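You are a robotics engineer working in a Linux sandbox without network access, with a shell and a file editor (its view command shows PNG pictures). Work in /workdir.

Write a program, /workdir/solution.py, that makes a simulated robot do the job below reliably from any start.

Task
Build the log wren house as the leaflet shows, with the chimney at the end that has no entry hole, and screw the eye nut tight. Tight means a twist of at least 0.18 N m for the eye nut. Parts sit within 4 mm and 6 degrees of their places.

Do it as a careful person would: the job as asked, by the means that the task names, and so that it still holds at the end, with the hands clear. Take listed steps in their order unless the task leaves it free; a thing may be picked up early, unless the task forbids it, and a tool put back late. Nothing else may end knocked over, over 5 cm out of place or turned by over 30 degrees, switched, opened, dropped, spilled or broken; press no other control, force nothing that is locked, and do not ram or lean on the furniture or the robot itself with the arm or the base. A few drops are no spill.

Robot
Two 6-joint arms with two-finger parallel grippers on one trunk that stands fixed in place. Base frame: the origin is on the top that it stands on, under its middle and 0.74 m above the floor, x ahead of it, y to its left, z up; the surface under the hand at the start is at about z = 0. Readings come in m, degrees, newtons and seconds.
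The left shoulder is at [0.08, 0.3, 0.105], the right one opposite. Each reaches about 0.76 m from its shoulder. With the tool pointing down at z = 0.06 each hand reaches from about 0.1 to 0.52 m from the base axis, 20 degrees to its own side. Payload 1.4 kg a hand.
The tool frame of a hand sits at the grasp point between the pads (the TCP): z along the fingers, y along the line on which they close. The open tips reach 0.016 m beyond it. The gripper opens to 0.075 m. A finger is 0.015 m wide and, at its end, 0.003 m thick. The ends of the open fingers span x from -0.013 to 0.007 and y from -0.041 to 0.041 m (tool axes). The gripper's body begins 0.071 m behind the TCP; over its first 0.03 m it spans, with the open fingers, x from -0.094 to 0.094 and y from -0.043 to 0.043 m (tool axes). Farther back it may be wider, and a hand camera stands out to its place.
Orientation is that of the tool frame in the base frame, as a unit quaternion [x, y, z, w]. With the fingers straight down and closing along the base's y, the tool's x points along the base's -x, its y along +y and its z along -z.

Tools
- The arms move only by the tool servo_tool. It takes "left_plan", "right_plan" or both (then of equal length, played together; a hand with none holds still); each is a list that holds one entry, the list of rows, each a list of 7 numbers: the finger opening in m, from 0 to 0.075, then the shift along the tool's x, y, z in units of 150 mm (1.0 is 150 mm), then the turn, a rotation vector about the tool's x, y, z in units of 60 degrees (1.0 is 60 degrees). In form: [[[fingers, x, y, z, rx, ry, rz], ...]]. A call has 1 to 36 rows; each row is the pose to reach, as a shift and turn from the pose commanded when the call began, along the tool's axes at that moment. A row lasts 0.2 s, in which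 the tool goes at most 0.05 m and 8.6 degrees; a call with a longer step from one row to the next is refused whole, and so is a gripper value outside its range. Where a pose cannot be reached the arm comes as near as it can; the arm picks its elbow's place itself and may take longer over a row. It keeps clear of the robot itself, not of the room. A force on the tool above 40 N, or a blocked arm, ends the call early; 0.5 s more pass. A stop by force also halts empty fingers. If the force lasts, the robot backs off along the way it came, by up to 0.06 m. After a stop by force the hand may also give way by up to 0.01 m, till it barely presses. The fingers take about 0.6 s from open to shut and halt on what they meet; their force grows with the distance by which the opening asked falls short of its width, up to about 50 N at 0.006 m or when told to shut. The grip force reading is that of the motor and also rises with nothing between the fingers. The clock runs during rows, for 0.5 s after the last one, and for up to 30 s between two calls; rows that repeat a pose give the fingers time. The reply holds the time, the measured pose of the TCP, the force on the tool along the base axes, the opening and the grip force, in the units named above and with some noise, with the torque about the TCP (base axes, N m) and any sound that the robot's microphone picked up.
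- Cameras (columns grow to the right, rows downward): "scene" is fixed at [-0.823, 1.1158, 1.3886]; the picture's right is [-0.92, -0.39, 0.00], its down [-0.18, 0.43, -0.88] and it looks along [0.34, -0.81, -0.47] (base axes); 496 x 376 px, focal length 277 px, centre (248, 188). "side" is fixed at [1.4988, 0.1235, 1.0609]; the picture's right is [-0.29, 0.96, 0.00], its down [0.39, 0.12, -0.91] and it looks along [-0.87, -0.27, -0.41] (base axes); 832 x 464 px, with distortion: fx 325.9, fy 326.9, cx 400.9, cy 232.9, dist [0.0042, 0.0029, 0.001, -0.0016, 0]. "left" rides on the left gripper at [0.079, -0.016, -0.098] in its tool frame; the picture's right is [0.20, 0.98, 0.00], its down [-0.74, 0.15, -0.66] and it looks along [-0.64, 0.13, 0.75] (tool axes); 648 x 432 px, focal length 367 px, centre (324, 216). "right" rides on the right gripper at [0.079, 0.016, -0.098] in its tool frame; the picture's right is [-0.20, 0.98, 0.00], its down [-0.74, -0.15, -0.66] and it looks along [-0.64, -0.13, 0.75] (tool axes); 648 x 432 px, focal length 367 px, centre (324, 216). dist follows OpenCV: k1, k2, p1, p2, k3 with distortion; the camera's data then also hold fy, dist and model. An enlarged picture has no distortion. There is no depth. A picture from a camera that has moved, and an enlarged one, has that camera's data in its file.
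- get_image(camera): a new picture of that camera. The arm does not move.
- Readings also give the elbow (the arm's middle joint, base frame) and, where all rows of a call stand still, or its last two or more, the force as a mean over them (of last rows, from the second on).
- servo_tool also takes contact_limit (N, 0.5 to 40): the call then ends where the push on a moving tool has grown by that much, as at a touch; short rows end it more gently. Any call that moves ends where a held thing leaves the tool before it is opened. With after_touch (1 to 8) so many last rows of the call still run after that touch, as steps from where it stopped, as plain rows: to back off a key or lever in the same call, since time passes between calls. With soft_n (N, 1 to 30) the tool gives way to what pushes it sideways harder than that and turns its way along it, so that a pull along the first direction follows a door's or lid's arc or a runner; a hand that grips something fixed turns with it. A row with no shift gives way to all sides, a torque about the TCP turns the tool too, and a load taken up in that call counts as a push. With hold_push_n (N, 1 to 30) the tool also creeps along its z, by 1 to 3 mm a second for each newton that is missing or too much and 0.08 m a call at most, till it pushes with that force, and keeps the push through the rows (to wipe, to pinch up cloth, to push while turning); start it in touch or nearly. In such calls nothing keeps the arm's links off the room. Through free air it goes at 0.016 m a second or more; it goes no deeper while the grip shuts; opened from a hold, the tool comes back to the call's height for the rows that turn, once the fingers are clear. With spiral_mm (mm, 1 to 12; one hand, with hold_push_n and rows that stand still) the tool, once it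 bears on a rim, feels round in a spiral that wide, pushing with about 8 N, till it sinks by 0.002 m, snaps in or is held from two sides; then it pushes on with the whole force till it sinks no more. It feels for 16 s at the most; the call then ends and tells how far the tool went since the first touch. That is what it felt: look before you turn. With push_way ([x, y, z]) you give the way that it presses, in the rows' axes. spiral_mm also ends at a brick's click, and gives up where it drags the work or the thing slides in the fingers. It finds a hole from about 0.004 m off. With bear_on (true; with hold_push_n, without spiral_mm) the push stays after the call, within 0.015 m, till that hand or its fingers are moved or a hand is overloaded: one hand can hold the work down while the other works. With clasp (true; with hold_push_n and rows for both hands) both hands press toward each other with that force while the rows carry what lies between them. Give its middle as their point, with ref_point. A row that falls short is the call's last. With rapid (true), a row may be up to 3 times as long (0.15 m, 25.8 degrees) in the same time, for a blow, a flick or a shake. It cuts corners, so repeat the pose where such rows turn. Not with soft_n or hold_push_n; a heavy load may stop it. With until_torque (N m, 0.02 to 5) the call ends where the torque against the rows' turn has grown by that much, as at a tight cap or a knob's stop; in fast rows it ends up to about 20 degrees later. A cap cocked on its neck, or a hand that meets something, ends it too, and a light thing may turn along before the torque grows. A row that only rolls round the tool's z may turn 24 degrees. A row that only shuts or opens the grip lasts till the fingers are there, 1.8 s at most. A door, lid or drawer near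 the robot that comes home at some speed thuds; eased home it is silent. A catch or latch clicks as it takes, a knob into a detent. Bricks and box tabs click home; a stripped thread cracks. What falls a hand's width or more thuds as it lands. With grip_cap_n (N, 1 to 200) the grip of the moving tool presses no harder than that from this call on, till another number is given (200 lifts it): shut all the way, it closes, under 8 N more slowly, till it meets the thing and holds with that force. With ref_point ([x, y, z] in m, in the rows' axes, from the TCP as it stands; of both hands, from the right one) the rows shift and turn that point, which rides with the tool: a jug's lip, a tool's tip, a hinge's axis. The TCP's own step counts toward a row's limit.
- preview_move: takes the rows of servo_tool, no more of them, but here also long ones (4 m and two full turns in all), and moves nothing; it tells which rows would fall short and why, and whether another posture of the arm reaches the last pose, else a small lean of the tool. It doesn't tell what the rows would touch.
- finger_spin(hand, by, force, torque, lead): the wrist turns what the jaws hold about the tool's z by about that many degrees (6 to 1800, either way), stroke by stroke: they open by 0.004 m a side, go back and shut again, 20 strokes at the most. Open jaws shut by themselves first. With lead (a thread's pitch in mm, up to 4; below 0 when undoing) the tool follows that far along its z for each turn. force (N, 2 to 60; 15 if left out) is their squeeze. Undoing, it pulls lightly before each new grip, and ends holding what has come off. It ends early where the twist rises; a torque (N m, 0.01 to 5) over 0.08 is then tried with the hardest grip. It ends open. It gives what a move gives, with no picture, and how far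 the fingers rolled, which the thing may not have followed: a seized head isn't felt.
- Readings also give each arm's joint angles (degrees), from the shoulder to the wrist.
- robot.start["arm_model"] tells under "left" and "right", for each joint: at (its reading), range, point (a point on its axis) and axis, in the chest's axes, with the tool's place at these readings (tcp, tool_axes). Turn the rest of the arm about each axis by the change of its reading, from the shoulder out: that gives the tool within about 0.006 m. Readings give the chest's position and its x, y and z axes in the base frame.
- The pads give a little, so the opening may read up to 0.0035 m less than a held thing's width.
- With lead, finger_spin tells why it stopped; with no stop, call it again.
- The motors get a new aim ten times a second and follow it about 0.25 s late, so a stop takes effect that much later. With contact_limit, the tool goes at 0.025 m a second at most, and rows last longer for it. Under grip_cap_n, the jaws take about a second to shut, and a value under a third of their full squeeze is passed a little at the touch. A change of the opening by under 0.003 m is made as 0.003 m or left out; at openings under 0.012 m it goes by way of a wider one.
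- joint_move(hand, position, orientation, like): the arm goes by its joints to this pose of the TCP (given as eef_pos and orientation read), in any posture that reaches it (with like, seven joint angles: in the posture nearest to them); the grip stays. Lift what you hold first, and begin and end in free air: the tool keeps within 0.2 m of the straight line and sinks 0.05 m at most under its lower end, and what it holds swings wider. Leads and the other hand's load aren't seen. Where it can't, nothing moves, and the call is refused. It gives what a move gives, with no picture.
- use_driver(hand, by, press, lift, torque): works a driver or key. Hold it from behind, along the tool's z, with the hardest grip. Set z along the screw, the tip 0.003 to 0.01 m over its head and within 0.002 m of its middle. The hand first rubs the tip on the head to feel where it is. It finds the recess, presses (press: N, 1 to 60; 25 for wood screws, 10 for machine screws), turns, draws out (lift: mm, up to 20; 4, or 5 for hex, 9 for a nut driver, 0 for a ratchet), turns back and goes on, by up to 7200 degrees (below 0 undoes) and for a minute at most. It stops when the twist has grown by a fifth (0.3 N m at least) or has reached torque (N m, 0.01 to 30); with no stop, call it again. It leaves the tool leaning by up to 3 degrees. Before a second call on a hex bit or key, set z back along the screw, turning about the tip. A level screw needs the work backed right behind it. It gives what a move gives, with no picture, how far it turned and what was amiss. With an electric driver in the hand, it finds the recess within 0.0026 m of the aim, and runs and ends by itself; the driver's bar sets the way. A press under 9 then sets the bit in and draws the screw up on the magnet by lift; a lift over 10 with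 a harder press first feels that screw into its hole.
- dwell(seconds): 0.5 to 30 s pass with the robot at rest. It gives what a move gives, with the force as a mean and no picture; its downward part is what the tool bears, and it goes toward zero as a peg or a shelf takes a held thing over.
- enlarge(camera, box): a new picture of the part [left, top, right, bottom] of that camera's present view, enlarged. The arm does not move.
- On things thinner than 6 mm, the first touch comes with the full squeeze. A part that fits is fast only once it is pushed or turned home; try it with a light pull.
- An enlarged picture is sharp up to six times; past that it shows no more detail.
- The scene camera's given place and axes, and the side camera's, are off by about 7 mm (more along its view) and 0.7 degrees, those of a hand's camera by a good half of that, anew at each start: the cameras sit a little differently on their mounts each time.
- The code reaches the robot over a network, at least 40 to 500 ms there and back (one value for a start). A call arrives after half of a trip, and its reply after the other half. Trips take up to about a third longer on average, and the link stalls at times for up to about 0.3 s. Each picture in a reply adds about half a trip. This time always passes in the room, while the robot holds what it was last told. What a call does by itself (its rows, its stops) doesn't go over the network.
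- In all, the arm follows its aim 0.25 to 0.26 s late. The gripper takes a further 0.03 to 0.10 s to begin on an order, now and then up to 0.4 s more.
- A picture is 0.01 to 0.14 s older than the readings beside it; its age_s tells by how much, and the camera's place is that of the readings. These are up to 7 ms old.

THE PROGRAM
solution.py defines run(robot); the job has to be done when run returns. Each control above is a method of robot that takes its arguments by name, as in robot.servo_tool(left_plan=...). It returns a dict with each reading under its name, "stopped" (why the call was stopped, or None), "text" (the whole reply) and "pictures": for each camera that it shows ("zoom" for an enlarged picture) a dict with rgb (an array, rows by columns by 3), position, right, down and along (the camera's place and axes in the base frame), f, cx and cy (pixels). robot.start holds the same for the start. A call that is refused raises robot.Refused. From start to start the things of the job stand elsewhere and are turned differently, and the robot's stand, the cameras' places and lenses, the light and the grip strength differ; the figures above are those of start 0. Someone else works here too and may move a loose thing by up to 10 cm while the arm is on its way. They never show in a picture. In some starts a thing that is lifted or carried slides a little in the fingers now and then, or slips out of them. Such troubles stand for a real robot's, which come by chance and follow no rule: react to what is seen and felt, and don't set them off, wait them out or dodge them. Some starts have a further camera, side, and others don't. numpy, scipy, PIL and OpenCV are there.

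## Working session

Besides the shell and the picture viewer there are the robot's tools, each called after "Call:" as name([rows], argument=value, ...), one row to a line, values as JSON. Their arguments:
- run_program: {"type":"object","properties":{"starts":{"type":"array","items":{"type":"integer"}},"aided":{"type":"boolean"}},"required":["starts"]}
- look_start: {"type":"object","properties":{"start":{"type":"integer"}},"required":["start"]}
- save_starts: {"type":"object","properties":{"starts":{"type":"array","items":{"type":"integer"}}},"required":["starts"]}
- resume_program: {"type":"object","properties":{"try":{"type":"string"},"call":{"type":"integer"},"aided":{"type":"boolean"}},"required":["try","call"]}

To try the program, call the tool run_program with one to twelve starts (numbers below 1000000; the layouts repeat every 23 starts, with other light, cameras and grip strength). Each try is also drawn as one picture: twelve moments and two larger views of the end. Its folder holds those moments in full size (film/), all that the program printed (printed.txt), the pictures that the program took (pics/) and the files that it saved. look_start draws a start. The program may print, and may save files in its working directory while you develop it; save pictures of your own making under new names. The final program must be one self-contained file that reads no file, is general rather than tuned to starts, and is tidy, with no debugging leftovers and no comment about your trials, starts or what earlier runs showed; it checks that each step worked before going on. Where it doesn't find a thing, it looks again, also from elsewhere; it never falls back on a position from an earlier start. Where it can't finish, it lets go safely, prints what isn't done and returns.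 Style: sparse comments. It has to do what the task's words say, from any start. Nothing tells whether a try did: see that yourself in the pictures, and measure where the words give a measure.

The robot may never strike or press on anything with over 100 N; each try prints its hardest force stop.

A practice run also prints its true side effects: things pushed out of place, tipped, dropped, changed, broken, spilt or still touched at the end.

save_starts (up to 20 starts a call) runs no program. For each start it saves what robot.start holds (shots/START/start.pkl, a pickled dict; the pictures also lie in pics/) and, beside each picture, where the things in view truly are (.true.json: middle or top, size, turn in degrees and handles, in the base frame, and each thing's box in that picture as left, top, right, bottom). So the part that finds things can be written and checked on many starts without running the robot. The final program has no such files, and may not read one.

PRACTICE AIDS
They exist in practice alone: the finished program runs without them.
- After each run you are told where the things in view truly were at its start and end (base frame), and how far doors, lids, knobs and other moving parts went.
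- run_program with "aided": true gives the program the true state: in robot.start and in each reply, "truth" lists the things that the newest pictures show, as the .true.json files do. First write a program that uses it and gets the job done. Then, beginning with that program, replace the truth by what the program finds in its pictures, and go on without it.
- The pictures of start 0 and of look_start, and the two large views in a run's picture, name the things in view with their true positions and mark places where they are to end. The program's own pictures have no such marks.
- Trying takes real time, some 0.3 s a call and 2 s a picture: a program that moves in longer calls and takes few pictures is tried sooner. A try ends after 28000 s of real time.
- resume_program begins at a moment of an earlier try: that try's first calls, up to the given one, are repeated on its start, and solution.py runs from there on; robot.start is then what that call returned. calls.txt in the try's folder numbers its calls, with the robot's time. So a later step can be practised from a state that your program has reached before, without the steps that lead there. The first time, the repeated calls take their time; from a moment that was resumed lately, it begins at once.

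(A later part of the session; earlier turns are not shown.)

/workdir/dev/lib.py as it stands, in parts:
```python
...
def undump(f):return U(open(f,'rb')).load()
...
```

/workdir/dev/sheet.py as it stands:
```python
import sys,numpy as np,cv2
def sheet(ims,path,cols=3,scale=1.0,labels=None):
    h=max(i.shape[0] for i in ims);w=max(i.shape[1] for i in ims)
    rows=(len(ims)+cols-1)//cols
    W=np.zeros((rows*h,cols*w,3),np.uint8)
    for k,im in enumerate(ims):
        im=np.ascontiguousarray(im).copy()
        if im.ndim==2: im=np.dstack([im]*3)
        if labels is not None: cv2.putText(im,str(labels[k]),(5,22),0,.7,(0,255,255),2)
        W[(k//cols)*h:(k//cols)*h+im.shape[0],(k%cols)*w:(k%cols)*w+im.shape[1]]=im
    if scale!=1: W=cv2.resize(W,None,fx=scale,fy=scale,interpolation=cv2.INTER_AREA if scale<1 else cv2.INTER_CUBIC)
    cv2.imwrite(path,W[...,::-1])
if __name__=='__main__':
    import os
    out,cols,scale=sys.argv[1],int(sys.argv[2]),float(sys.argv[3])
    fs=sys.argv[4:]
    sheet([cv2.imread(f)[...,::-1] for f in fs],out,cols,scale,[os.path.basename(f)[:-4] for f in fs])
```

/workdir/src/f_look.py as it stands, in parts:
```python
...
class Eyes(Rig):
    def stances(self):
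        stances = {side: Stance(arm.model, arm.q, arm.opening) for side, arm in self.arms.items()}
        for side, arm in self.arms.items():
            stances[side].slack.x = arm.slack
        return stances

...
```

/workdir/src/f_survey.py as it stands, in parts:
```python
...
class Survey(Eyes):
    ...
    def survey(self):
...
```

Call:
run_program(starts=[0,2,4,13])

```text
start 0: the program ran to its end; ended at 181 s after 77 calls; force stops 0; side effects: wh log6 is still touched; picture: runs/018_start0/film.png
truly, at the start (base frame, m): notched log middle [0.189, 0.142, 0.011], turned -93.0 degrees; notched log middle [0.239, 0.179, 0.011], turned -84.0 degrees; notched log middle [0.314, 0.175, 0.011], turned -80.0 degrees; notched log middle [0.379, 0.177, 0.011], turned -89.0 degrees; notched log middle [0.04, -0.159, 0.011], turned 167.0 degrees; notched log middle [0.425, 0.161, 0.011], turned -89.0 degrees; notched log middle [0.561, 0.18, 0.011], turned -112.0 degrees; notched log middle [0.287, -0.218, 0.011], turned -91.0 degrees; notched log middle [0.481, -0.257, 0.011], turned -84.0 degrees; notched log middle [0.33, -0.219, 0.011], turned -91.0 degrees; notched log middle [0.381, -0.23, 0.011], turned -87.0 degrees; notched log middle [0.43, -0.223, 0.011], turned -90.0 degrees; entry gable middle [0.476, 0.365, 0.035], turned 8.0 degrees; plain gable middle [0.523, -0.056, 0.035], turned 87.0 degrees; roof board middle [0.282, 0.341, 0.011], turned -90.0 degrees; roof board middle [0.274, -0.387, 0.011], turned -85.0 degrees
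truly, at the end (base frame, m): notched log middle [0.189, 0.142, 0.011], turned -93.0 degrees; notched log middle [0.239, 0.179, 0.011], turned -84.0 degrees; notched log middle [0.282, -0.027, 0.028], turned -90.0 degrees; notched log middle [0.379, 0.177, 0.011], turned -89.0 degrees; notched log middle [0.04, -0.159, 0.011], turned 167.0 degrees; notched log middle [0.389, -0.024, 0.032], turned -91.0 degrees; notched log middle [0.561, 0.18, 0.011], turned -112.0 degrees; notched log middle [0.287, -0.218, 0.011], turned -91.0 degrees; notched log middle [0.481, -0.257, 0.011], turned -84.0 degrees; notched log middle [0.33, -0.219, 0.011], turned -91.0 degrees; notched log middle [0.381, -0.23, 0.011], turned -87.0 degrees; notched log middle [0.43, -0.223, 0.011], turned -90.0 degrees; entry gable middle [0.476, 0.365, 0.035], turned 8.0 degrees; plain gable middle [0.523, -0.056, 0.035], turned 87.0 degrees; roof board middle [0.282, 0.341, 0.011], turned -90.0 degrees; roof board middle [0.274, -0.387, 0.011], turned -85.0 degrees

start 2: the program ran to its end; ended at 556 s after 277 calls; force stops 3, the hardest at 64 N; side effects: wh log5 is still touched; wh floor is still touched; picture: runs/018_start2/film.png
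truly, at the start (base frame, m): notched log middle [0.163, 0.134, 0.011], turned 90.0 degrees; notched log middle [0.207, 0.133, 0.011], turned -86.0 degrees; notched log middle [0.28, 0.175, 0.011], turned -109.0 degrees; notched log middle [0.353, 0.168, 0.011], turned -89.0 degrees; notched log middle [0.099, -0.14, 0.011], turned -20.0 degrees; notched log middle [0.419, 0.16, 0.011], turned -96.0 degrees; notched log middle [0.516, 0.02, 0.011], turned 96.0 degrees; notched log middle [0.207, -0.283, 0.011], turned 81.0 degrees; notched log middle [0.494, -0.161, 0.011], turned -101.0 degrees; notched log middle [0.308, -0.215, 0.011], turned -90.0 degrees; notched log middle [0.374, -0.207, 0.011], turned -94.0 degrees; notched log middle [0.421, -0.223, 0.011], turned -88.0 degrees; entry gable middle [0.528, 0.283, 0.035], turned 64.0 degrees; plain gable middle [0.588, 0.103, 0.035], turned 78.0 degrees; roof board middle [0.373, 0.326, 0.011], turned -90.0 degrees; roof board middle [0.385, -0.387, 0.011], turned -86.0 degrees
truly, at the end (base frame, m): notched log middle [0.409, -0.111, 0.062], turned 53.0 degrees; notched log middle [0.403, -0.036, 0.047], turned -37.0 degrees; notched log middle [0.325, -0.046, 0.059], turned -127.0 degrees; notched log middle [0.326, -0.048, 0.036], turned -127.0 degrees; notched log middle [0.327, -0.095, 0.145], turned 0.0 degrees; notched log middle [0.336, -0.124, 0.047], turned -37.0 degrees; notched log middle [0.414, -0.114, 0.036], turned 53.0 degrees; notched log middle [0.207, -0.283, 0.011], turned 81.0 degrees; notched log middle [0.226, 0.132, 0.011], turned 179.0 degrees; notched log middle [0.413, 0.015, 0.042], turned 102.0 degrees; notched log middle [0.156, -0.031, 0.011], turned 81.0 degrees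; notched log middle [0.33, -0.083, 0.07], turned -27.0 degrees; entry gable middle [0.528, 0.283, 0.035], turned 64.0 degrees; plain gable middle [0.588, 0.103, 0.035], turned 78.0 degrees; roof board middle [0.373, 0.326, 0.011], turned -90.0 degrees; roof board middle [0.385, -0.387, 0.011], turned -86.0 degrees

start 4: the program ran to its end; ended at 430 s after 198 calls; force stops 0; side effects: wh log11 is still touched; picture: runs/018_start4/film.png
truly, at the start (base frame, m): notched log middle [0.107, 0.134, 0.011], turned -110.0 degrees; notched log middle [0.259, 0.187, 0.011], turned -73.0 degrees; notched log middle [0.33, 0.18, 0.011], turned -84.0 degrees; notched log middle [0.386, 0.176, 0.011], turned -94.0 degrees; notched log middle [0.148, -0.169, 0.011], turned -74.0 degrees; notched log middle [0.441, 0.192, 0.011], turned -94.0 degrees; notched log middle [0.528, 0.234, 0.011], turned -89.0 degrees; notched log middle [0.245, -0.234, 0.011], turned -64.0 degrees; notched log middle [0.505, -0.22, 0.011], turned 96.0 degrees; notched log middle [0.32, -0.226, 0.011], turned -93.0 degrees; notched log middle [0.37, -0.23, 0.011], turned -96.0 degrees; notched log middle [0.438, -0.217, 0.011], turned -94.0 degrees; entry gable middle [0.611, 0.298, 0.035], turned -78.0 degrees; plain gable middle [0.505, -0.005, 0.035], turned -77.0 degrees; roof board middle [0.22, 0.341, 0.011], turned 89.0 degrees; roof board middle [0.301, -0.387, 0.011], turned -85.0 degrees
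truly, at the end (base frame, m): notched log middle [0.275, -0.018, 0.056], turned -87.0 degrees; notched log middle [0.333, 0.033, 0.039], turned 0.0 degrees; notched log middle [0.279, -0.023, 0.028], turned -90.0 degrees; notched log middle [0.389, -0.023, 0.028], turned -90.0 degrees; notched log middle [0.148, -0.169, 0.011], turned -74.0 degrees; notched log middle [0.333, -0.076, 0.042], turned 0.0 degrees; notched log middle [0.382, -0.02, 0.056], turned -84.0 degrees; notched log middle [0.245, -0.234, 0.011], turned -64.0 degrees; notched log middle [0.505, -0.22, 0.011], turned 96.0 degrees; notched log middle [0.35, -0.14, 0.011], turned -169.0 degrees; notched log middle [0.334, 0.031, 0.081], turned -180.0 degrees; notched log middle [0.438, -0.217, 0.011], turned -94.0 degrees; entry gable middle [0.611, 0.298, 0.035], turned -78.0 degrees; plain gable middle [0.505, -0.005, 0.035], turned -77.0 degrees; roof board middle [0.22, 0.341, 0.011], turned 89.0 degrees; roof board middle [0.301, -0.387, 0.011], turned -85.0 degrees

start 13: the program ran to its end; ended at 674 s after 323 calls; force stops 0; side effects: wh log9 is still touched; picture: runs/018_start13/film.png
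truly, at the start (base frame, m): notched log middle [0.174, 0.175, 0.011], turned -102.0 degrees; notched log middle [0.283, 0.212, 0.011], turned -93.0 degrees; notched log middle [0.334, 0.206, 0.011], turned -95.0 degrees; notched log middle [0.38, 0.219, 0.011], turned -90.0 degrees; notched log middle [0.106, -0.106, 0.011], turned 111.0 degrees; notched log middle [0.433, 0.249, 0.011], turned 93.0 degrees; notched log middle [0.513, 0.198, 0.011], turned -94.0 degrees; notched log middle [0.213, -0.106, 0.011], turned -83.0 degrees; notched log middle [0.49, -0.205, 0.011], turned -94.0 degrees; notched log middle [0.329, -0.162, 0.011], turned -87.0 degrees; notched log middle [0.382, -0.197, 0.011], turned -95.0 degrees; notched log middle [0.439, -0.182, 0.011], turned -84.0 degrees; entry gable middle [0.632, 0.353, 0.035], turned -41.0 degrees; plain gable middle [0.547, 0.008, 0.035], turned 83.0 degrees; roof board middle [0.239, 0.371, 0.011], turned -89.0 degrees; roof board middle [0.254, -0.337, 0.011], turned -93.0 degrees
truly, at the end (base frame, m): notched log middle [0.335, -0.027, 0.039], turned 0.0 degrees; notched log middle [0.39, 0.027, 0.027], turned -90.0 degrees; notched log middle [0.28, 0.027, 0.027], turned -90.0 degrees; notched log middle [0.335, 0.083, 0.039], turned 180.0 degrees; notched log middle [0.392, 0.03, 0.073], turned 90.0 degrees; notched log middle [0.281, 0.029, 0.05], turned 90.0 degrees; notched log middle [0.391, 0.029, 0.05], turned 90.0 degrees; notched log middle [0.336, -0.025, 0.062], turned 180.0 degrees; notched log middle [0.334, 0.082, 0.102], turned 179.0 degrees; notched log middle [0.337, 0.085, 0.062], turned 180.0 degrees; notched log middle [0.282, 0.03, 0.073], turned -90.0 degrees; notched log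 middle [0.338, -0.024, 0.085], turned 0.0 degrees; entry gable middle [0.632, 0.353, 0.035], turned -41.0 degrees; plain gable middle [0.547, 0.008, 0.035], turned 83.0 degrees; roof board middle [0.239, 0.371, 0.011], turned -89.0 degrees; roof board middle [0.254, -0.337, 0.011], turned -93.0 degrees
```

```bash
cd /workdir; cut -c1-230 runs/018_start0/log.txt | head -70; ls runs/018_start0
```

```text
[38 76s] adjusted [0.82 0.85 0.86 0.9  0.83 0.87 0.84 0.79 0.86 0.83 0.85 0.87 0.86 0.84 0.84 0.81 0.8  0.8  0.81 0.79 0.83 0.76]
[38 76s] holes [-19.97  19.14]
[38 76s] CHECKPOINT cpu 30.37
[38 76s] PLAN 0 log [0.32 0.17 0.01] 2.44 left [-11.   0.   7.] lean 0.00 roll 0.00 [281.01 -25.89  27.9 ]
[41 113s]  fit log 0.75 d=[ 1.19 -0.28  0.15] [ 0.06 -0.14 -0.02] log 0.77 d=[-1.41  0.01  0.19] [ 0.01 -0.   -0.39] |0.70 0.81 0.74 0.74 0.53
[45 119s] grip log 20.00 [ 0.91 -1.28  0.41]
[47 121s]  fit log 0.73 d=[1.06 1.24 1.82] [ 0.4  -0.15 -0.1 ] |
[51 133s]  fit log 0.76 d=[-0.35 -0.25  0.53] [-2.    0.25  0.03] | marks 0.79 [-0.07  0.04  0.02 -0.04  0.01  0.02] [ 0.03  0.    0.    0.   -0.02 -0.04]
[52 137s]   peck [0. 0.] [-2.1   0.72  3.86] [0.5  0.21 0.17] [ 0.03 -0.67 -0.39  0.99  0.55 -0.14]
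[53 140s]   peck [0. 0.] [-1.92  0.93  3.85] [0.68 0.26 0.23] [-0.03 -0.65 -0.41  0.94  0.73 -0.25]
[54 142s]   peck [0. 0.] [-2.15  0.35  3.91] [0.73 0.44 0.13] [-0.15 -0.65 -0.41  1.06  0.87 -0.26]
[57 145s]  fit log 0.76 d=[ 0.06 -0.02 -0.06] [-0.19 -0.24 -0.05] | marks 0.78 [-0.05  0.05  0.02 -0.05  0.1   0.01] [-0.04  0.01  0.01  0.02 -0.01  0.04]
[58 148s]   peck [0. 0.] [ 0.3   0.34 -0.66] [ 0.13 -0.   -0.03] [-0.02 -0.06 -0.36  0.33  0.11  0.01]
[62 152s]  fit log 0.71 d=[ 0.45  0.56 -0.37] [-0.89 -0.09 -0.07] | marks 0.80 [ 0.03  0.09  0.03 -0.08 -0.03  0.05] [ 0.02  0.01  0.01 -0.   -0.03 -0.07]
[62 152s] PLACED log [ 0.45  0.56 -0.37] [-0.89 -0.09 -0.07] [281.29 -26.6   27.53]
[62 152s] CHECKPOINT cpu 33.28
[62 152s] PLAN 1 log [0.43 0.16 0.01] 4.07 left [-11.   0.   7.] lean 0.00 roll 0.00 [390.97 -26.05  27.9 ]
[64 160s]  fit log 0.72 d=[ 1.35 -0.18 -0.05] [ 0.01 -0.03  0.32] log 0.74 d=[0.96 0.28 0.08] [ 0.   -0.08  0.54] |0.75
[68 165s] grip log 20.00 [0.06 0.27 1.09]
[70 167s]  fit log 0.75 d=[ 0.    0.13 -0.84] [-0.46  0.61 -0.22] |
[74 172s]  fit log 0.73 d=[0.49 0.35 0.85] [-1.8  -0.29  0.02] | marks 0.77 [ 0.04 -0.04 -0.03 -0.06  0.06  0.07] [-0.07 -0.03 -0.02 -0.04 -0.03 -0.05]
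[75 175s]   peck [0. 0.] [0.74 1.72 3.47] [ 0.09  0.   -0.13] [-0.07 -0.38 -0.67  1.1  -0.07  0.07]
[76 178s]   peck [0. 0.] [-1.01  0.8   2.66] [ 0.09  0.33 -0.4 ] [-0.06 -0.05 -1.16  1.02 -0.28  0.35]
[77 181s]   peck [0. 0.] [0.84 1.08 3.47] [-0.23 -0.25 -0.65] [-0.18 -0.36 -0.68  1.07  0.35  0.46]
[77 181s] Traceback (most recent call last):
  File "solution.py", line 6, in run
    job=Hands(robot);job.survey();checkpoint(job);build(job,16)
                                                  ~~~~~^^^^^^^^
  File "/workdir/dev/mech.py", line 20, in build
    job.place(arm,aim);job.built.append(b)
    ~~~~~~~~~^^^^^^^^^
  File "/workdir/src/g_task.py", line 157, in place
    self.line(arm, shift(*rise) @ arm.pose(), shift(*rise * 0.7) @ target @ inv(body.pose), step=10 * MM, hold=2)
    ~~~~~~~~~^^^^^^^^^^^^^^^^^^^^^^^^^^^^^^^^^^^^^^^^^^^^^^^^^^^^^^^^^^^^^^^^^^^^^^^^^^^^^^^^^^^^^^^^^^^^^^^^^^^^
  File "/workdir/src/e_motion.py", line 178, in line
    self.play(arm, self.track(arm, poses, step), **options)
                   ~~~~~~~~~~^^^^^^^^^^^^^^^^^^
  File "/workdir/src/e_motion.py", line 172, in track
    raise Setback("a straight move is out of reach")
lib.Setback: a straight move is out of reach

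calls.txt
ck38.pkl
ck62.pkl
film
film.png
fit41.pkl
fit47.pkl
fit51.pkl
fit57.pkl
fit62.pkl
fit64.pkl
fit70.pkl
fit74.pkl
log.txt
pics
printed.txt
solution.py
survey.pkl
```

```bash
cd /workdir; grep -v "CHECK\|guess\|settle" runs/018_start2/log.txt | cut -c1-200 | head -90
```

```text
[38 75s] adjusted [0.8  0.84 0.84 0.89 0.85 0.85 0.82 0.83 0.78 0.82 0.83 0.8  0.79 0.79 0.82 0.81 0.84 0.76 0.79 0.85 0.77]
[38 75s] holes [-11.71  12.66]
[38 75s] PLAN 0 log [0.52 0.02 0.01] 4.83 left [-23.43   0.    15.89] lean 20.00 roll 0.00 [390.64 -25.17  27.9 ]
[41 113s]  fit plain 0.76 d=[3.51 3.03 0.22] [-0.56  0.09 -0.11] ridge 0.70 d=[-1.48 -1.5  -0.01] [ 0.02 -0.03 -0.03] |0.62 0.65 0.61 0.62
[45 119s] grip log 20.00 [ 2.81 -0.57  3.65]
[47 121s]  fit log 0.78 d=[ 1.38 -0.41  4.08] [ 0.26 -0.21 -0.13] |
[51 128s]  fit log 0.74 d=[0.09 0.06 0.1 ] [ 1.27  0.14 -0.01] | marks 0.74 [ 0.01  0.04  0.02 -0.05 -0.02  0.02] [-0.09 -0.04 -0.04 -0.08 -0.04 -0.01]
[52 132s]   peck [0. 0.] [ 0.93 -0.65  0.8 ] [-0.02 -0.1   0.46] [ 0.09 -0.22 -0.47  0.65  0.19 -0.35]
[56 135s]  fit log 0.66 d=[0.8  0.54 2.6 ] [-2.25 -0.05  1.1 ] | marks 0.78 [ 0.    0.03  0.02 -0.01  0.02 -0.01] [-0.03 -0.02 -0.03 -0.04 -0.03 -0.02]
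[56 135s] PLACED log [0.8  0.54 2.6 ] [-2.25 -0.05  1.1 ] [389.95 -24.26  30.5 ]
[56 135s] PLAN 1 log [0.35 0.17 0.01] 2.57 left [-11.   0.   7.] lean 0.00 roll 0.00 [280.26 -25.36  27.9 ]
[58 140s]  fit plain 0.69 d=[-5.1  -1.3  -0.09] [ 0.    0.06 -0.76] log 0.70 d=[-0.69  0.37  0.21] [ 0.01 -0.14  0.2 ] |0.77 0.69 0.70
[62 145s] grip log 19.90 [-0.16 -0.57  0.28]
[64 147s]  fit log 0.69 d=[-0.03  0.49  0.38] [ 0.24  0.26 -0.24] |
[69 158s]  fit log 0.73 d=[-0.13 -0.19  0.17] [-2.2   0.21  0.05] | marks 0.63 [-0.04 -0.   -0.02 -0.04  0.1   0.01] [-0.07 -0.02 -0.04 -0.02 -0.01  0.02]
[70 162s]   peck [0. 0.] [-1.66  2.4   3.38] [0.79 0.13 0.47] [ 0.13 -0.55 -0.48  0.75  0.77 -0.32]
[71 164s]   peck [0. 0.] [-1.12  1.99  3.13] [1.04 0.31 0.5 ] [-0.09 -0.44 -0.58  0.77  1.08 -0.56]
[72 167s]   peck [0. 0.] [-2.46  0.88  3.8 ] [0.62 0.42 0.63] [ 0.01 -0.55 -0.56  1.18  0.77 -0.6 ]
[75 170s]  fit log 0.75 d=[-0.02 -0.02  0.09] [-0.13 -0.14 -0.03] | marks 0.64 [-0.04  0.01 -0.01 -0.04  0.07 -0.04] [-0.06 -0.01 -0.    0.02 -0.01  0.02]
[76 173s]   peck [0. 0.] [-1.    0.78 -0.35] [ 0.12  0.17 -0.12] [ 0.08 -0.14 -0.28  0.48  0.18  0.21]
[80 176s]  fit log 0.68 d=[-0.94  0.87 -0.24] [-0.76  0.05  0.06] | marks 0.71 [-0.06  0.06  0.01 -0.09 -0.07 -0.01] [-0.02 -0.04 -0.01 -0.   -0.02 -0.05]
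[80 176s] PLACED log [-0.94  0.87 -0.24] [-0.76  0.05  0.06] [280.54 -24.54  27.66]
[80 176s] PLAN 2 log [0.21 0.13 0.01] 2.04 left [-11.   0.   7.] lean 0.00 roll 0.00 [333.66  30.56  39.2 ]
[82 179s]  fit log 0.70 d=[0.82 0.26 0.18] [-0.07 -0.03 -0.14] log 0.73 d=[ 0.67 -0.29  0.27] [ 0.   -0.14  0.1 ] |0.66 0.74 0.69
[86 186s] grip log 19.90 [ 1.18 -0.16  0.33]
[88 187s]  fit log 0.74 d=[0.7  0.15 0.66] [ 0.02 -0.03 -0.34] |
[92 199s]  fit log 0.71 d=[ 0.18  0.34 -0.78] [ 2.23 -0.02 -0.07] | marks 0.68 [-0.07 -0.11  0.03  0.2   0.11 -0.01] [ 0.01 -0.01  0.01  0.03  0.1   0.04]
[93 202s]   peck [0. 0.] [-2.12 -0.57  3.17] [-0.72  0.34 -0.41] [ 0.06 -0.68 -0.26  0.69 -0.78  0.44]
[94 205s]   peck [0. 0.] [-1.21 -1.26  3.17] [-0.68  0.45 -0.39] [ 0.09 -0.31 -0.79  0.98 -0.83  0.46]
[95 208s]   peck [0. 0.] [-1.8  -0.49  3.13] [-0.41  0.37 -0.5 ] [ 0.   -0.41 -0.66  1.06 -0.57  0.48]
[98 210s]  fit log 0.71 d=[ 0.02 -0.03  0.14] [-0.25 -0.34  0.15] | marks 0.70 [-0.   -0.08  0.01  0.12  0.02  0.01] [ 0.   -0.    0.    0.01  0.07  0.07]
[99 213s]   peck [0. 0.] [-0.23  0.09 -0.54] [ 0.2  -0.38 -0.2 ] [-0.19 -0.29 -0.11  0.21  0.4   0.01]
[103 216s]  fit log 0.67 d=[0.21 0.34 0.07] [ 1.43 -0.12  0.09] | marks 0.70 [-0.05 -0.03 -0.01  0.05 -0.01 -0.02] [ 0.02 -0.    0.02 -0.04  0.04  0.03]
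[103 216s] PLACED log [0.21 0.34 0.07] [ 1.43 -0.12  0.09] [335.44  31.49  39.26]
[103 216s] PLAN 3 log [0.42 0.16 0.01] 2.84 left [-10.82   0.     9.08] lean 10.00 roll 0.00 [335.38 -78.83  39.2 ]
[105 221s]  fit plain 0.75 d=[ 2.16 -0.3   0.  ] [ 0.03 -0.04  0.71] entry 0.74 d=[-0.51  0.34 -0.01] [-0.02 -0.03  0.2 ] |0.75 0.65 0.69 0.53
[109 227s] grip log 19.90 [-0.09 -1.1   1.72]
[111 228s]  fit log 0.64 d=[-0.63 -0.67  2.25] [-0.5   2.54 -0.91] |
[116 247s]  fit log 0.40 d=[ 0.24 -0.03 -0.36] [ 3.76 -0.33 -0.06] | marks 0.65 [-0.05 -0.08 -0.01  0.03  0.04  0.1 ] [-0.13  0.05 -0.   -0.07  0.07  0.1 ]
[117 250s]   peck [0. 0.] [-1.47 -1.15  4.59] [ 0.14  0.55 -0.02] [ 0.1  -0.55 -0.67  0.75  0.37  0.12]
[118 253s]   peck [0. 0.] [-0.97 -1.59  4.26] [0.17 0.38 0.12] [ 0.14 -0.67 -0.38  0.67  0.22  0.03]
[119 255s]   peck [0. 0.] [-1.18 -1.28  4.42] [-0.08  0.17  0.24] [ 0.16 -0.03 -1.55  1.54  0.19 -0.08]
[122 258s]  fit log 0.68 d=[ 1.12 -0.63 -1.01] [-4.67 -0.04  0.93] | marks 0.62 [0.15 0.07 0.03 0.   0.11 0.11] [-0.03  0.05  0.01 -0.11 -0.01  0.05]
[123 261s]   peck [0. 0.] [ 1.05 -0.62  3.1 ] [ 0.08 -0.19 -0.16] [ 0.03 -0.28 -0.8   1.1  -0.23  0.17]
[124 264s]   peck [0.9 0. ] [ 3.05 -1.05  2.88] [ 0.03 -0.48 -0.16] [ 0.03 -0.3  -0.72  1.25 -0.44  0.15]
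[125 266s]   peck [0.45 0.78] [2.13 1.19 2.4 ] [ 0.34 -0.47 -0.08] [ 0.03 -0.2  -0.77  0.94 -0.6   0.06]
[126 269s]   peck [-0.45  0.78] [0.15 1.28 2.59] [ 0.41 -0.57  0.11] [ 0.19 -0.   -1.14  1.12 -0.72  0.01]
[127 272s]   peck [-0.9  0. ] [1.67 0.31 2.78] [-0.01 -0.7  -0.17] [-0.05  0.18 -1.51  1.73 -0.58  0.06]
[128 275s]   peck [-0.45 -0.78] [ 1.83 -0.55  2.93] [ 0.3  -0.67 -0.23] [ 0.04 -0.15 -0.97  1.24 -0.76  0.2 ]
[129 278s]   peck [ 0.45 -0.78] [ 2.7  -0.08  2.62] [ 0.34 -0.68 -0.3 ] [ 0.02 -0.07 -1.03  1.18 -0.79  0.24]
[132 280s]  fit log 0.67 d=[ 0.27 -0.01  0.45] [-1.05  0.71  0.09] | marks 0.64 [-0.04  0.07 -0.01 -0.06  0.01  0.11] [ 0.03  0.05  0.03 -0.11  0.05  0.03]
[133 283s]   peck [0. 0.] [ 1.75 -0.6   3.37] [ 0.12 -0.22  0.1 ] [-0.03 -0.44 -0.6   1.06 -0.24 -0.16]
[134 286s]   peck [0.  1.6] [1.32 2.86 0.91] [ 0.44 -0.86  0.19] [ 0.15  0.23 -1.13  1.04 -0.96 -0.14]
[138 290s]  fit log 0.56 d=[-0.34 -0.23  0.54] [3.22 0.56 0.23] | marks 0.66 [ 0.09 -0.02 -0.02  0.    0.12  0.13] [ 0.04  0.04 -0.   -0.06  0.01  0.  ]
[138 290s] PLACED log [-0.34 -0.23  0.54] [3.22 0.56 0.23] [335.88 -80.07  39.74]
[138 290s] PLAN 4 log [0.28 0.18 0.01] 1.73 left [-11.   0.   7.] lean 0.00 roll 0.00 [281.4  -26.87  50.5 ]
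[140 298s]  fit log 0.68 d=[ 0.38 -0.1  -0.05] [ 0.04 -0.    0.15] log 0.56 d=[-0.51  0.83  0.01] [0.   0.02 0.14] |0.75
[144 304s] grip log 19.90 [ 1.24 -0.34  0.68]
[146 306s]  fit log 0.69 d=[ 0.04  0.4  -0.02] [ 0.28 -0.03 -0.36] |
[149 309s]  fit log 0.68 d=[-0.22 -0.19  0.42] [-1.65  0.4   0.03] | marks 0.61 [-0.08  0.01 -0.01 -0.04 -0.1   0.06] [ 0.    0.   -0.01 -0.02 -0.1  -0.03]
[150 312s]   peck [0. 0.] [-1.84  0.36  1.81] [0.03 0.01 0.05] [ 0.17 -0.45 -0.3   0.73  0.03  0.13]
[154 316s]  fit log 0.48 d=[-1.83  1.43  1.71] [-0.77  0.03  0.48] | marks 0.66 [-0.11  0.17 -0.01 -0.27  0.02  0.  ] [ 0.08 -0.03 -0.05 -0.03 -0.03  0.08]
[154 316s] PLACED log [-1.83  1.43  1.71] [-0.77  0.03  0.48] [282.69 -25.09  52.2 ]
[154 316s] PLAN 5 log [0.16 0.13 0.01] 2.39 right [-10.82   0.     9.08] lean 10.00 roll 0.00 [391.42 -24.82  50.49]
[157 329s]  fit roof 0.80 d=[-4.69 -4.16  0.15] [-0.    0.2  -0.15] log 0.80 d=[1.22 0.52 0.35] [ 0.02 -0.48 -0.31] |
[161 335s] grip log 19.90 [1.82 0.4  1.67]
[163 337s]  fit log 0.85 d=[-0.8  -0.37  1.09] [0.44 0.03 0.11] |
[167 350s]  fit log 0.69 d=[-0.25  0.09  0.21] [ 0.85  0.18 -0.1 ] | marks 0.64 [ 0.1  -0.    0.06  0.15 -0.08 -0.12] [ 0.08  0.04 -0.02 -0.1  -0.   -0.15]
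[168 353s]   peck [0. 0.] [-1.32 -0.54  1.63] [-0.29 -0.22 -0.18] [-0.17 -0.59 -0.    0.2  -0.02  0.  ]
[172 356s]  fit log 0.68 d=[ 0.48 -0.55  0.51] [ 1.51 -0.12 -0.27] | marks 0.69 [ 0.22  0.02  0.06  0.07  0.08 -0.05] [ 0.12  0.02 -0.01 -0.04  0.01 -0.09]
[172 356s] PLACED log [ 0.48 -0.55  0.51] [ 1.51 -0.12 -0.27] [391.66 -24.22  51.  ]
[172 356s] PLAN 6 log [ 0.38 -0.21  0.01] 2.43 right [-11.   0.   7.] lean 0.00 roll 0.00 [335.86 -79.85  61.8 ]
[174 359s]  fit log 0.77 d=[-0.61 -0.48  0.05] [ 0.03 -0.02 -0.21] log 0.68 d=[-2.05  0.74  0.15] [ 0.04  0.   -0.04] |0.77 0.76 0.60
[178 365s] grip log 20.00 [0.46 1.85 0.63]
[180 367s]  fit log 0.76 d=[-1.71  1.74  0.75] [-0.51 -0.07  0.4 ] |
[183 373s]  fit log 0.71 d=[-0.52  0.04 -0.7 ] [ 0.32  0.19 -0.01] | marks 0.51 [-0.07  0.03  0.    0.04 -0.15 -0.16] [ 0.02  0.06 -0.04 -0.12  0.05 -0.04]
[184 377s]   peck [0. 0.] [ 1.38 -0.18  1.18] [-0.02  0.19  0.09] [ 0.19 -0.5  -0.17  0.5  -0.09  0.1 ]
[188 380s]  fit log 0.51 d=[1.23 0.01 0.63] [-0.4  -0.37 -1.14] | marks 0.50 [ 0.04  0.11 -0.01 -0.11 -0.15 -0.05] [ 0.13  0.   -0.06 -0.06  0.01 -0.1 ]
[188 380s] PLACED log [1.23 0.01 0.63] [-0.4  -0.37 -1.14] [334.14 -79.5   62.43]
[188 380s] PLAN 7 log [ 0.31 -0.22  0.01] 3.18 right [-10.82   0.     9.08] lean 10.00 roll 0.00 [337.52  30.61  61.8 ]
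[190 384s]  fit log 0.74 d=[-2.53  0.88  0.1 ] [ 0.02  0.33 -0.15] log 0.71 d=[-0.67 -0.35  0.37] [ 0.    0.2  -0.07] |0.71 0.73 0.76
[194 390s] grip log 20.00 [-0.41  0.14 -0.3 ]
[196 392s]  fit log 0.67 d=[ 0.62 -0.18  1.96] [-0.58  1.72  0.31] |
[201 411s]  fit log 0.52 d=[-0.02 -0.33  0.14] [-1.06  0.17  0.25] | marks 0.52 [ 0.17  0.03  0.   -0.01  0.05 -0.15] [ 0.21  0.01 -0.01  0.01 -0.02 -0.09]
[202 414s]   peck [0. 0.] [1.18 0.32 5.32] [-0.31  0.06  0.11] [ 0.02 -0.59 -0.83  1.11  0.16 -0.07]
[203 417s]   peck [0. 0.] [1.28 1.1  5.12] [-0.2   0.09  0.03] [ 0.   -0.7  -0.59  1.06  0.06 -0.03]
[204 420s]   peck [0. 0.] [1.38 1.23 5.29] [ 0.05  0.1  -0.05] [ 0.07 -0.52 -0.93  1.42 -0.12  0.11]
[207 423s]  fit log 0.66 d=[ 0.06  0.48 -1.67] [ 1.96 -0.12 -0.48] | marks 0.58 [ 0.01  0.05 -0.02  0.02  0.03 -0.16] [ 0.17  0.01 -0.02 -0.08  0.02 -0.07]
[208 426s]   peck [0. 0.] [2.15 0.32 3.89] [-0.45 -0.12  0.35] [ 0.03 -0.77 -0.21  0.65  0.42 -0.28]
[209 428s]   peck [0.9 0. ] [ 3.33 -0.16  3.84] [-0.33 -0.25  0.42] [ 0.09 -0.5  -0.63  0.99  0.44 -0.29]
```

```bash
cd /workdir; grep -v "CHECK\|guess\|settle" runs/018_start2/log.txt | cut -c1-170 | tail -n +104 | grep -v "peck" | head -50; echo; grep "PLAN\|PLACED\|peck\|grip" runs/018_start13/log.txt | cut -c1-140 | head -70
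```

```text
[234 475s]  fit log 0.64 d=[ 0.09 -0.67  1.13] [0.75 0.21 0.09] | marks 0.57 [ 0.11  0.08  0.01 -0.06  0.13  0.01] [ 0.    0.05  0.02 -0.02 -0.02 -0.06]
[234 475s] PLACED log [ 0.09 -0.67  1.13] [0.75 0.21 0.09] [278.9  -23.53  74.22]
[234 475s] PLAN 9 log [ 0.42 -0.22  0.01] 3.37 right [-10.82   0.     9.08] lean 10.00 roll 0.00 [389.16 -24.61  73.1 ]
[237 484s]  fit roof 0.82 d=[ 0.25  0.96 -0.09] [ 0.06  0.1  -0.43] ridge 0.00 d=[ 0.    0.83 -0.03] [-0.03 -0.02 -0.39] |0.74 0.75
[241 490s] grip log 19.90 [0.56 0.43 0.52]
[243 492s]  fit log 0.73 d=[0.04 0.47 0.07] [-0.46  0.03  0.01] |
[247 502s]  fit log 0.65 d=[ 0.06 -0.13 -0.15] [-0.63 -0.16  0.1 ] | marks 0.44 [0.21 0.03 0.03 0.01 0.12 0.21] [-0.09  0.04  0.12  0.09 -0.07 -0.01]
[253 514s]  fit log 0.67 d=[ 0.06 -0.13  0.06] [-0.63  0.26  0.04] | marks 0.49 [ 0.4  -0.02  0.04  0.07  0.18  0.22] [-0.13  0.07  0.08  0.08 -0.06 -0.1 ]
[259 523s]  fit log 0.67 d=[ 0.2  -0.22  0.82] [-1.5   0.05 -0.24] | marks 0.54 [ 0.37 -0.07  0.    0.11  0.19  0.12] [-0.11  0.04  0.06  0.04 -0.09 -0.02]
[259 523s] PLACED log [ 0.2  -0.22  0.82] [-1.5   0.05 -0.24] [389.77 -24.65  73.92]
[259 523s] PLAN 10 log [ 0.1  -0.14  0.01] 2.41 right [-11.   0.   7.] lean 0.00 roll 0.00 [333.67 -79.2   84.4 ]
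[260 527s] STOPPED servo_tool stopped in row 15 (right hand): the force on the tool passed its limit at 50 N (the readings are from after the stop); the commanded pose is
[260 527s]   TEXT stops so far: 1, the hardest at 50 N
[260 527s]   TEXT stopped in row 15 (right hand): the force on the tool passed its limit at 50 N (the readings are from after the stop); the commanded pose is now the mea
[260 527s] SETBACK stopped in row 15 (right hand): the force on the tool passed its limit at 50 N (the readings are from after the stop); the commanded pose is now the me
[261 529s]   TEXT stops so far: 1, the hardest at 50 N
[262 530s]   TEXT stops so far: 1, the hardest at 50 N
[263 532s] STOPPED servo_tool stopped in row 9 (right hand): the force on the tool passed its limit at 64 N (the readings are from after the stop); the commanded pose is 
[263 532s]   TEXT stops so far: 2, the hardest at 64 N
[263 532s]   TEXT stopped in row 9 (right hand): the force on the tool passed its limit at 64 N (the readings are from after the stop); the commanded pose is now the meas
[264 533s]   TEXT stops so far: 2, the hardest at 64 N
[265 535s]   TEXT stops so far: 2, the hardest at 64 N
[266 535s]  fit log 0.73 d=[-0.35 -0.24  0.15] [ 0.06 -0.    0.12] log 0.78 d=[ 2.33 -1.65 -0.04] [ 0.06 -0.03  0.8 ] |0.69
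[267 538s]   TEXT stops so far: 2, the hardest at 64 N
[268 538s]  fit log 0.76 d=[-1.46  0.02 -0.03] [0.07 0.13 0.45] log 0.74 d=[-1.18 -0.86 -0.01] [-0.02 -0.01  0.34] |0.77
[268 538s] PLAN 10 log [ 0.1  -0.14  0.01] 2.30 right [-11.   0.   7.] lean 0.00 roll 0.00 [333.67 -79.2   84.4 ]
[269 544s]   TEXT stops so far: 2, the hardest at 64 N
[270 544s]  fit log 0.82 d=[0.94 0.28 0.26] [ 0.   -0.37 -0.26] log 0.78 d=[0.03 0.54 0.02] [ 0.05 -0.01 -0.33] |0.69
[271 545s]   TEXT stops so far: 2, the hardest at 64 N
[272 547s]   TEXT stops so far: 2, the hardest at 64 N
[273 548s]   TEXT stops so far: 2, the hardest at 64 N
[274 550s]   TEXT stops so far: 2, the hardest at 64 N
[274 550s] grip log 19.90 [-1.28  0.09  0.13]
[275 551s]   TEXT stops so far: 2, the hardest at 64 N
[276 551s]  fit log 0.82 d=[-0.86  0.01  1.83] [0.13 0.46 0.04] |
[277 556s] STOPPED servo_tool stopped in row 13 (right hand): the force on the tool passed its limit at 49 N (the readings are from after the stop); the commanded pose is
[277 556s]   TEXT stops so far: 3, the hardest at 64 N
[277 556s]   TEXT stopped in row 13 (right hand): the force on the tool passed its limit at 49 N (the readings are from after the stop); the commanded pose is now the mea
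[277 556s] Traceback (most recent call last):
  File "solution.py", line 6, in run
    job=Hands(robot);job.survey();checkpoint(job);build(job,16)
                                                  ~~~~~^^^^^^^^
  File "/workdir/dev/mech.py", line 20, in build
    job.place(arm,aim);job.built.append(b)
    ~~~~~~~~~^^^^^^^^^
  File "/workdir/src/g_task.py", line 147, in place
    self.go(arm, shift(*rise) @ target @ inv(body.pose))
    ~~~~~~~^^^^^^^^^^^^^^^^^^^^^^^^^^^^^^^^^^^^^^^^^^^^^
  File "/workdir/src/g_task.py", line 40, in go
    self.travel(arm, goal, width)

[38 76s] PLAN 0 log [0.34 0.21 0.01] 2.54 left [-11.   0.   7.] lean 0.00 roll 0.00 [281.12  25.06  27.9 ]
[45 118s] grip log 19.80 [-0.26  0.34  0.29]
[52 135s]   peck [0. 0.] [ 0.49  0.2  -0.57] [ 0.17 -0.12 -0.13] [ 0.04 -0.05 -0.39  0.63 -0.07  0.17]
[56 138s] PLACED log [ 0.56 -0.21 -0.3 ] [ 0.86  0.04 -0.07] [281.2   25.67  27.6 ]
[56 138s] PLAN 1 log [0.28 0.21 0.01] 3.24 left [-11.   0.   7.] lean 0.00 roll 0.00 [391.13  25.21  27.9 ]
[62 150s] grip log 19.80 [ 0.87 -0.46  0.31]
[69 163s]   peck [0. 0.] [0.57 0.71 3.55] [-0.16 -0.19 -0.04] [-0.1  -0.35 -0.76  1.11  0.25 -0.06]
[70 166s]   peck [0. 0.] [0.02 1.25 3.57] [ 0.06  0.11 -0.2 ] [-0.06 -0.43 -0.66  1.06 -0.12  0.14]
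[71 168s]   peck [0. 0.] [0.33 0.86 3.55] [-0.02  0.09 -0.19] [-0.03 -0.47 -0.59  0.98 -0.05  0.16]
[75 174s]   peck [0. 0.] [0.78 1.16 2.27] [-0.39 -0.17  0.21] [-0.16 -0.68  0.1   0.39  0.39 -0.37]
[76 177s]   peck [0.9 0. ] [2.36 0.08 3.86] [-0.48 -0.24  0.4 ] [-0.03 -0.61 -0.37  0.77  0.5  -0.44]
[77 180s]   peck [0.45 0.78] [2.75 0.89 3.8 ] [-0.66 -0.53  0.33] [-0.09 -0.7  -0.16  0.73  0.84 -0.43]
[78 183s]   peck [-0.45  0.78] [2.37 0.38 3.72] [-0.64 -0.74  0.28] [-0.05 -0.5  -0.46  0.99  0.98 -0.34]
[79 186s]   peck [-0.9  0. ] [ 1.22 -0.72  1.64] [-0.55 -0.9   0.35] [-0.11 -0.03 -0.79  1.02  1.04 -0.47]
[83 189s] PLACED log [0.7  0.64 2.23] [-1.26 -0.08  0.67] [391.28  26.67  30.12]
[83 189s] PLAN 2 log [0.38 0.22 0.01] 2.26 left [-11.   0.   7.] lean 0.00 roll 0.00 [336.92  81.48  39.2 ]
[90 203s] grip log 19.80 [-0.5  -0.28  0.49]
[97 215s]   peck [0. 0.] [-1.36  0.54  0.07] [0.04 0.02 0.03] [-0.05 -0.41 -0.02  0.46  0.02 -0.08]
[101 218s] PLACED log [-0.56  0.65  0.14] [ 0.85 -0.25  0.11] [335.81  82.37  39.34]
[101 218s] PLAN 3 log [0.18 0.17 0.01] 2.43 left [-11.   0.   7.] lean 0.00 roll 0.00 [336.   -28.15  39.2 ]
[107 230s] grip log 19.80 [ 0.08 -0.44  0.43]
[115 252s]   peck [0. 0.] [ 0.67 -1.42  3.9 ] [0.07 0.14 0.15] [ 0.05 -0.7  -0.29  0.84  0.06 -0.1 ]
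[116 254s]   peck [0. 0.] [ 0.94 -0.46  3.87] [0.61 0.12 0.2 ] [ 0.1  -1.02  0.27  0.2  -0.34 -0.12]
[117 257s]   peck [0. 0.] [1.15 0.15 3.54] [ 0.54 -0.11  0.13] [ 0.07 -0.67 -0.22  0.56 -0.46 -0.08]
[121 263s]   peck [0. 0.] [ 2.46 -0.13  4.26] [ 0.49 -0.05 -0.18] [-0.07 -0.96  0.09  0.53 -0.38  0.1 ]
[122 266s]   peck [0.9 0. ] [ 3.21 -0.08  4.25] [ 0.67 -0.3  -0.39] [ 0.05 -0.83 -0.09  0.64 -0.7   0.41]
[123 269s]   peck [0.45 0.78] [2.72 1.15 3.89] [ 0.66 -0.51 -0.23] [ 0.07 -0.57 -0.41  0.85 -0.84  0.27]
[124 272s]   peck [-0.45  0.78] [1.   2.14 0.21] [ 0.57 -0.6  -0.3 ] [ 0.05  0.   -0.55  0.54 -0.85  0.32]
[128 275s] PLACED log [ 0.72  2.04 -0.25] [-1.05  0.05 -0.22] [333.22 -30.75  38.95]
[128 275s] PLAN 4 log [0.44 0.25 0.01] 2.00 left [-11.   0.   7.] lean 0.00 roll 0.00 [278.95  24.62  50.5 ]
[134 288s] grip log 19.80 [-0.32 -0.38 -0.12]
[140 301s]   peck [0. 0.] [ 0.36  0.49 -0.33] [ 0.12 -0.09 -0.2 ] [-0.02 -0.1  -0.36  0.6  -0.04  0.18]
[144 304s] PLACED log [0.63 0.9  0.34] [-0.2  -0.17 -0.07] [278.12  26.38  50.85]
[144 304s] PLAN 5 log [0.52 0.2  0.01] 3.88 left [-11.   0.   7.] lean 0.00 roll 0.00 [389.11  26.32  50.49]
[151 323s] grip log 19.80 [ 0.25 -0.52  0.4 ]
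[158 337s]   peck [0. 0.] [-1.99  0.08  3.55] [0.45 0.16 0.03] [ 0.04 -0.65 -0.24  0.66  0.42  0.02]
[159 340s]   peck [0. 0.] [-1.67  0.44  2.41] [ 0.34  0.28 -0.2 ] [ 0.02 -0.34 -0.51  0.77  0.44  0.23]
[160 343s]   peck [0. 0.] [-2.29  0.37  2.29] [ 0.45  0.31 -0.18] [ 0.04 -0.56 -0.1   0.52  0.53  0.23]
[164 349s]   peck [0. 0.] [-3.44 -0.24  1.23] [0.56 0.56 0.26] [ 0.01 -0.72  0.48  0.23  0.81 -0.24]
[168 352s] PLACED log [-0.32 -0.78  0.49] [-0.79  0.1  -0.33] [390.7   26.84  50.98]
[168 352s] PLAN 6 log [ 0.21 -0.11  0.01] 2.10 right [-11.   0.   7.] lean 0.00 roll 0.00 [333.98 -28.65  61.81]
[175 366s] grip log 19.80 [-0.24  0.31  0.15]
[182 382s]   peck [0. 0.] [2.38 0.17 3.9 ] [-0.26 -0.35 -0.07] [ 0.01 -0.51 -0.67  1.27  0.43  0.09]
[183 384s]   peck [0. 0.] [ 1.81 -0.48  3.69] [-0.53 -0.35 -0.05] [-0.06 -0.48 -0.65  1.04  0.64  0.01]
[184 387s]   peck [0. 0.] [ 2.82 -0.31  3.51] [-0.64 -0.36  0.13] [-0.02 -0.72 -0.24  0.81  0.74 -0.13]
[188 393s]   peck [0. 0.] [2.66 0.78 3.89] [-0.1  -0.23  0.15] [ 0.06 -0.61 -0.53  1.25  0.23 -0.08]
[189 396s]   peck [0.9 0. ] [ 3.13 -0.21  3.64] [-0.51 -0.01 -0.19] [ 0.04 -0.86 -0.11  0.62  0.39  0.25]
[190 399s]   peck [0.45 0.78] [3.21 0.3  3.65] [-0.71 -0.46 -0.15] [-0.07 -0.69 -0.31  0.87  0.84  0.11]
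[191 402s]   peck [-0.45  0.78] [ 1.93 -0.21  3.67] [-0.56 -0.43  0.06] [ 0.02 -0.44 -0.69  1.09  0.71 -0.01]
[192 404s]   peck [-0.9  0. ] [ 0.44 -0.77  0.66] [-0.09 -0.27  0.17] [ 0.11 -0.03 -0.66  0.83  0.25 -0.06]
[196 408s] PLACED log [-0.61 -0.04  0.33] [ 2.15 -0.02 -0.38] [334.59 -27.66  62.14]
[196 408s] PLAN 7 log [ 0.33 -0.16  0.01] 3.42 right [-10.82   0.     9.08] lean 10.00 roll 0.00 [334.34  82.35  61.79]
[202 419s] grip log 19.80 [0.19 0.83 0.73]
[210 441s]   peck [0. 0.] [ 0.2  -1.46  4.29] [ 0.06 -0.17  0.03] [-0.1  -0.35 -0.95  1.12 -0.09 -0.14]
[211 444s]   peck [0. 0.] [-0.08 -0.94  4.39] [-0.   -0.19  0.02] [-0.01 -0.19 -1.26  1.32 -0.16 -0.04]
[212 447s]   peck [0. 0.] [-0.05 -1.26  4.33] [-0.   -0.3  -0.09] [-0.   -0.37 -0.94  1.13 -0.25  0.06]
[216 453s]   peck [0. 0.] [-0.36 -1.13  3.15] [ 0.17 -0.21 -0.03] [-0.03 -0.59 -0.28  0.58 -0.07 -0.  ]
[217 456s]   peck [0.9 0. ] [ 1.16 -0.99 -0.67] [-0.18  0.04 -0.21] [-0.07  0.11 -0.64  0.71 -0.09  0.13]
[221 459s] PLACED log [-0.07 -0.42  0.69] [-0.05  0.15 -0.19] [335.26  82.27  62.49]
[221 459s] PLAN 8 log [ 0.38 -0.2   0.01] 2.10 right [-11.   0.   7.] lean 0.00 roll 0.00 [280.12  27.65  73.12]
[227 473s] grip log 19.80 [-0.94 -0.32  0.4 ]
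[233 484s]   peck [0. 0.] [-1.19  0.92  1.59] [ 0.18  0.07 -0.15] [-0.04 -0.22 -0.6   0.97  0.12  0.1 ]
[237 488s] PLACED log [-1.14 -0.39  0.61] [-1.26 -0.36 -0.72] [280.33  26.49  73.72]
[237 488s] PLAN 9 log [ 0.11 -0.1   0.01] 2.95 left [-10.82   0.     9.08] lean 10.00 roll 0.00 [390.02  26.27  73.09]
[244 506s] grip log 19.80 [0.03 0.52 0.28]
[251 522s]   peck [0. 0.] [-2.24 -0.53  4.25] [ 0.29 -0.05  0.26] [ 0.13 -0.75 -0.34  0.8   0.16 -0.12]
[252 524s]   peck [0. 0.] [-1.2  -0.63  4.17] [0.32 0.16 0.23] [-0.06 -0.46 -0.78  1.05  0.36 -0.25]
[253 527s]   peck [0. 0.] [-1.88 -0.09  4.5 ] [0.5  0.07 0.29] [ 0.04 -0.7  -0.47  0.78  0.4  -0.21]
[257 534s]   peck [0. 0.] [ 0.61 -1.75  2.57] [-0.25 -0.33 -0.17] [-0.04 -0.23 -0.8   1.01 -0.43  0.09]
[258 536s]   peck [0.9 0. ] [ 0.95 -1.44  0.11] [-0.29 -0.05  0.04] [-0.03 -0.05 -0.55  0.76 -0.22 -0.1 ]
```

```bash
cd /workdir/dev; cat > t35.py <<'E'
from lib import *
for s in (0,2,4,13):
    job,V=undump(f'/workdir/runs/018_start{s}/survey.pkl')
    for side in (1,-1):
        G=OUTLOOKS*(side,1,1,1,side,side);Q=np.array([v.stances[side].q for v in V if v.side==side])
        E=(Q-G)/DEG;W=np.sign(np.diff(G,axis=0))
        print(s,side,'mean',E.mean(0),'sd',E.std(0),'lag',-(E[1:]*W).mean(0))
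E
python t35.py
```

```text
0 1 mean [-0.04  0.05 -0.01  0.03  0.06  0.01] sd [0.21 0.14 0.2  0.33 0.21 0.22] lag [ 0.16 -0.01 -0.04  0.22  0.15 -0.07]
0 -1 mean [-0.02  0.01 -0.01  0.13 -0.06 -0.01] sd [0.11 0.15 0.28 0.36 0.17 0.33] lag [ 0.05 -0.04 -0.13  0.2   0.08  0.29]
2 1 mean [ 0.03  0.05 -0.02  0.03  0.03  0.07] sd [0.16 0.25 0.35 0.25 0.14 0.16] lag [ 0.12 -0.15 -0.11  0.15  0.1   0.04]
2 -1 mean [-0.03  0.01 -0.03  0.04 -0.1  -0.07] sd [0.23 0.22 0.21 0.19 0.3  0.17] lag [ 0.14 -0.04 -0.01  0.06  0.21 -0.04]
4 1 mean [0.06 0.02 0.   0.08 0.02 0.09] sd [0.16 0.18 0.2  0.25 0.18 0.24] lag [0.07 0.02 0.08 0.15 0.07 0.05]
4 -1 mean [-0.05  0.12 -0.07  0.05 -0.02 -0.03] sd [0.27 0.26 0.24 0.25 0.27 0.23] lag [ 0.1   0.03 -0.01  0.03  0.17 -0.13]
13 1 mean [-0.02  0.01  0.05  0.01  0.08  0.02] sd [0.11 0.14 0.14 0.18 0.18 0.17] lag [-0.   -0.13 -0.09  0.11  0.1   0.13]
13 -1 mean [-0.01  0.04  0.05  0.   -0.05 -0.08] sd [0.09 0.16 0.16 0.27 0.15 0.27] lag [-0.01  0.    0.01  0.17  0.08  0.12]
```

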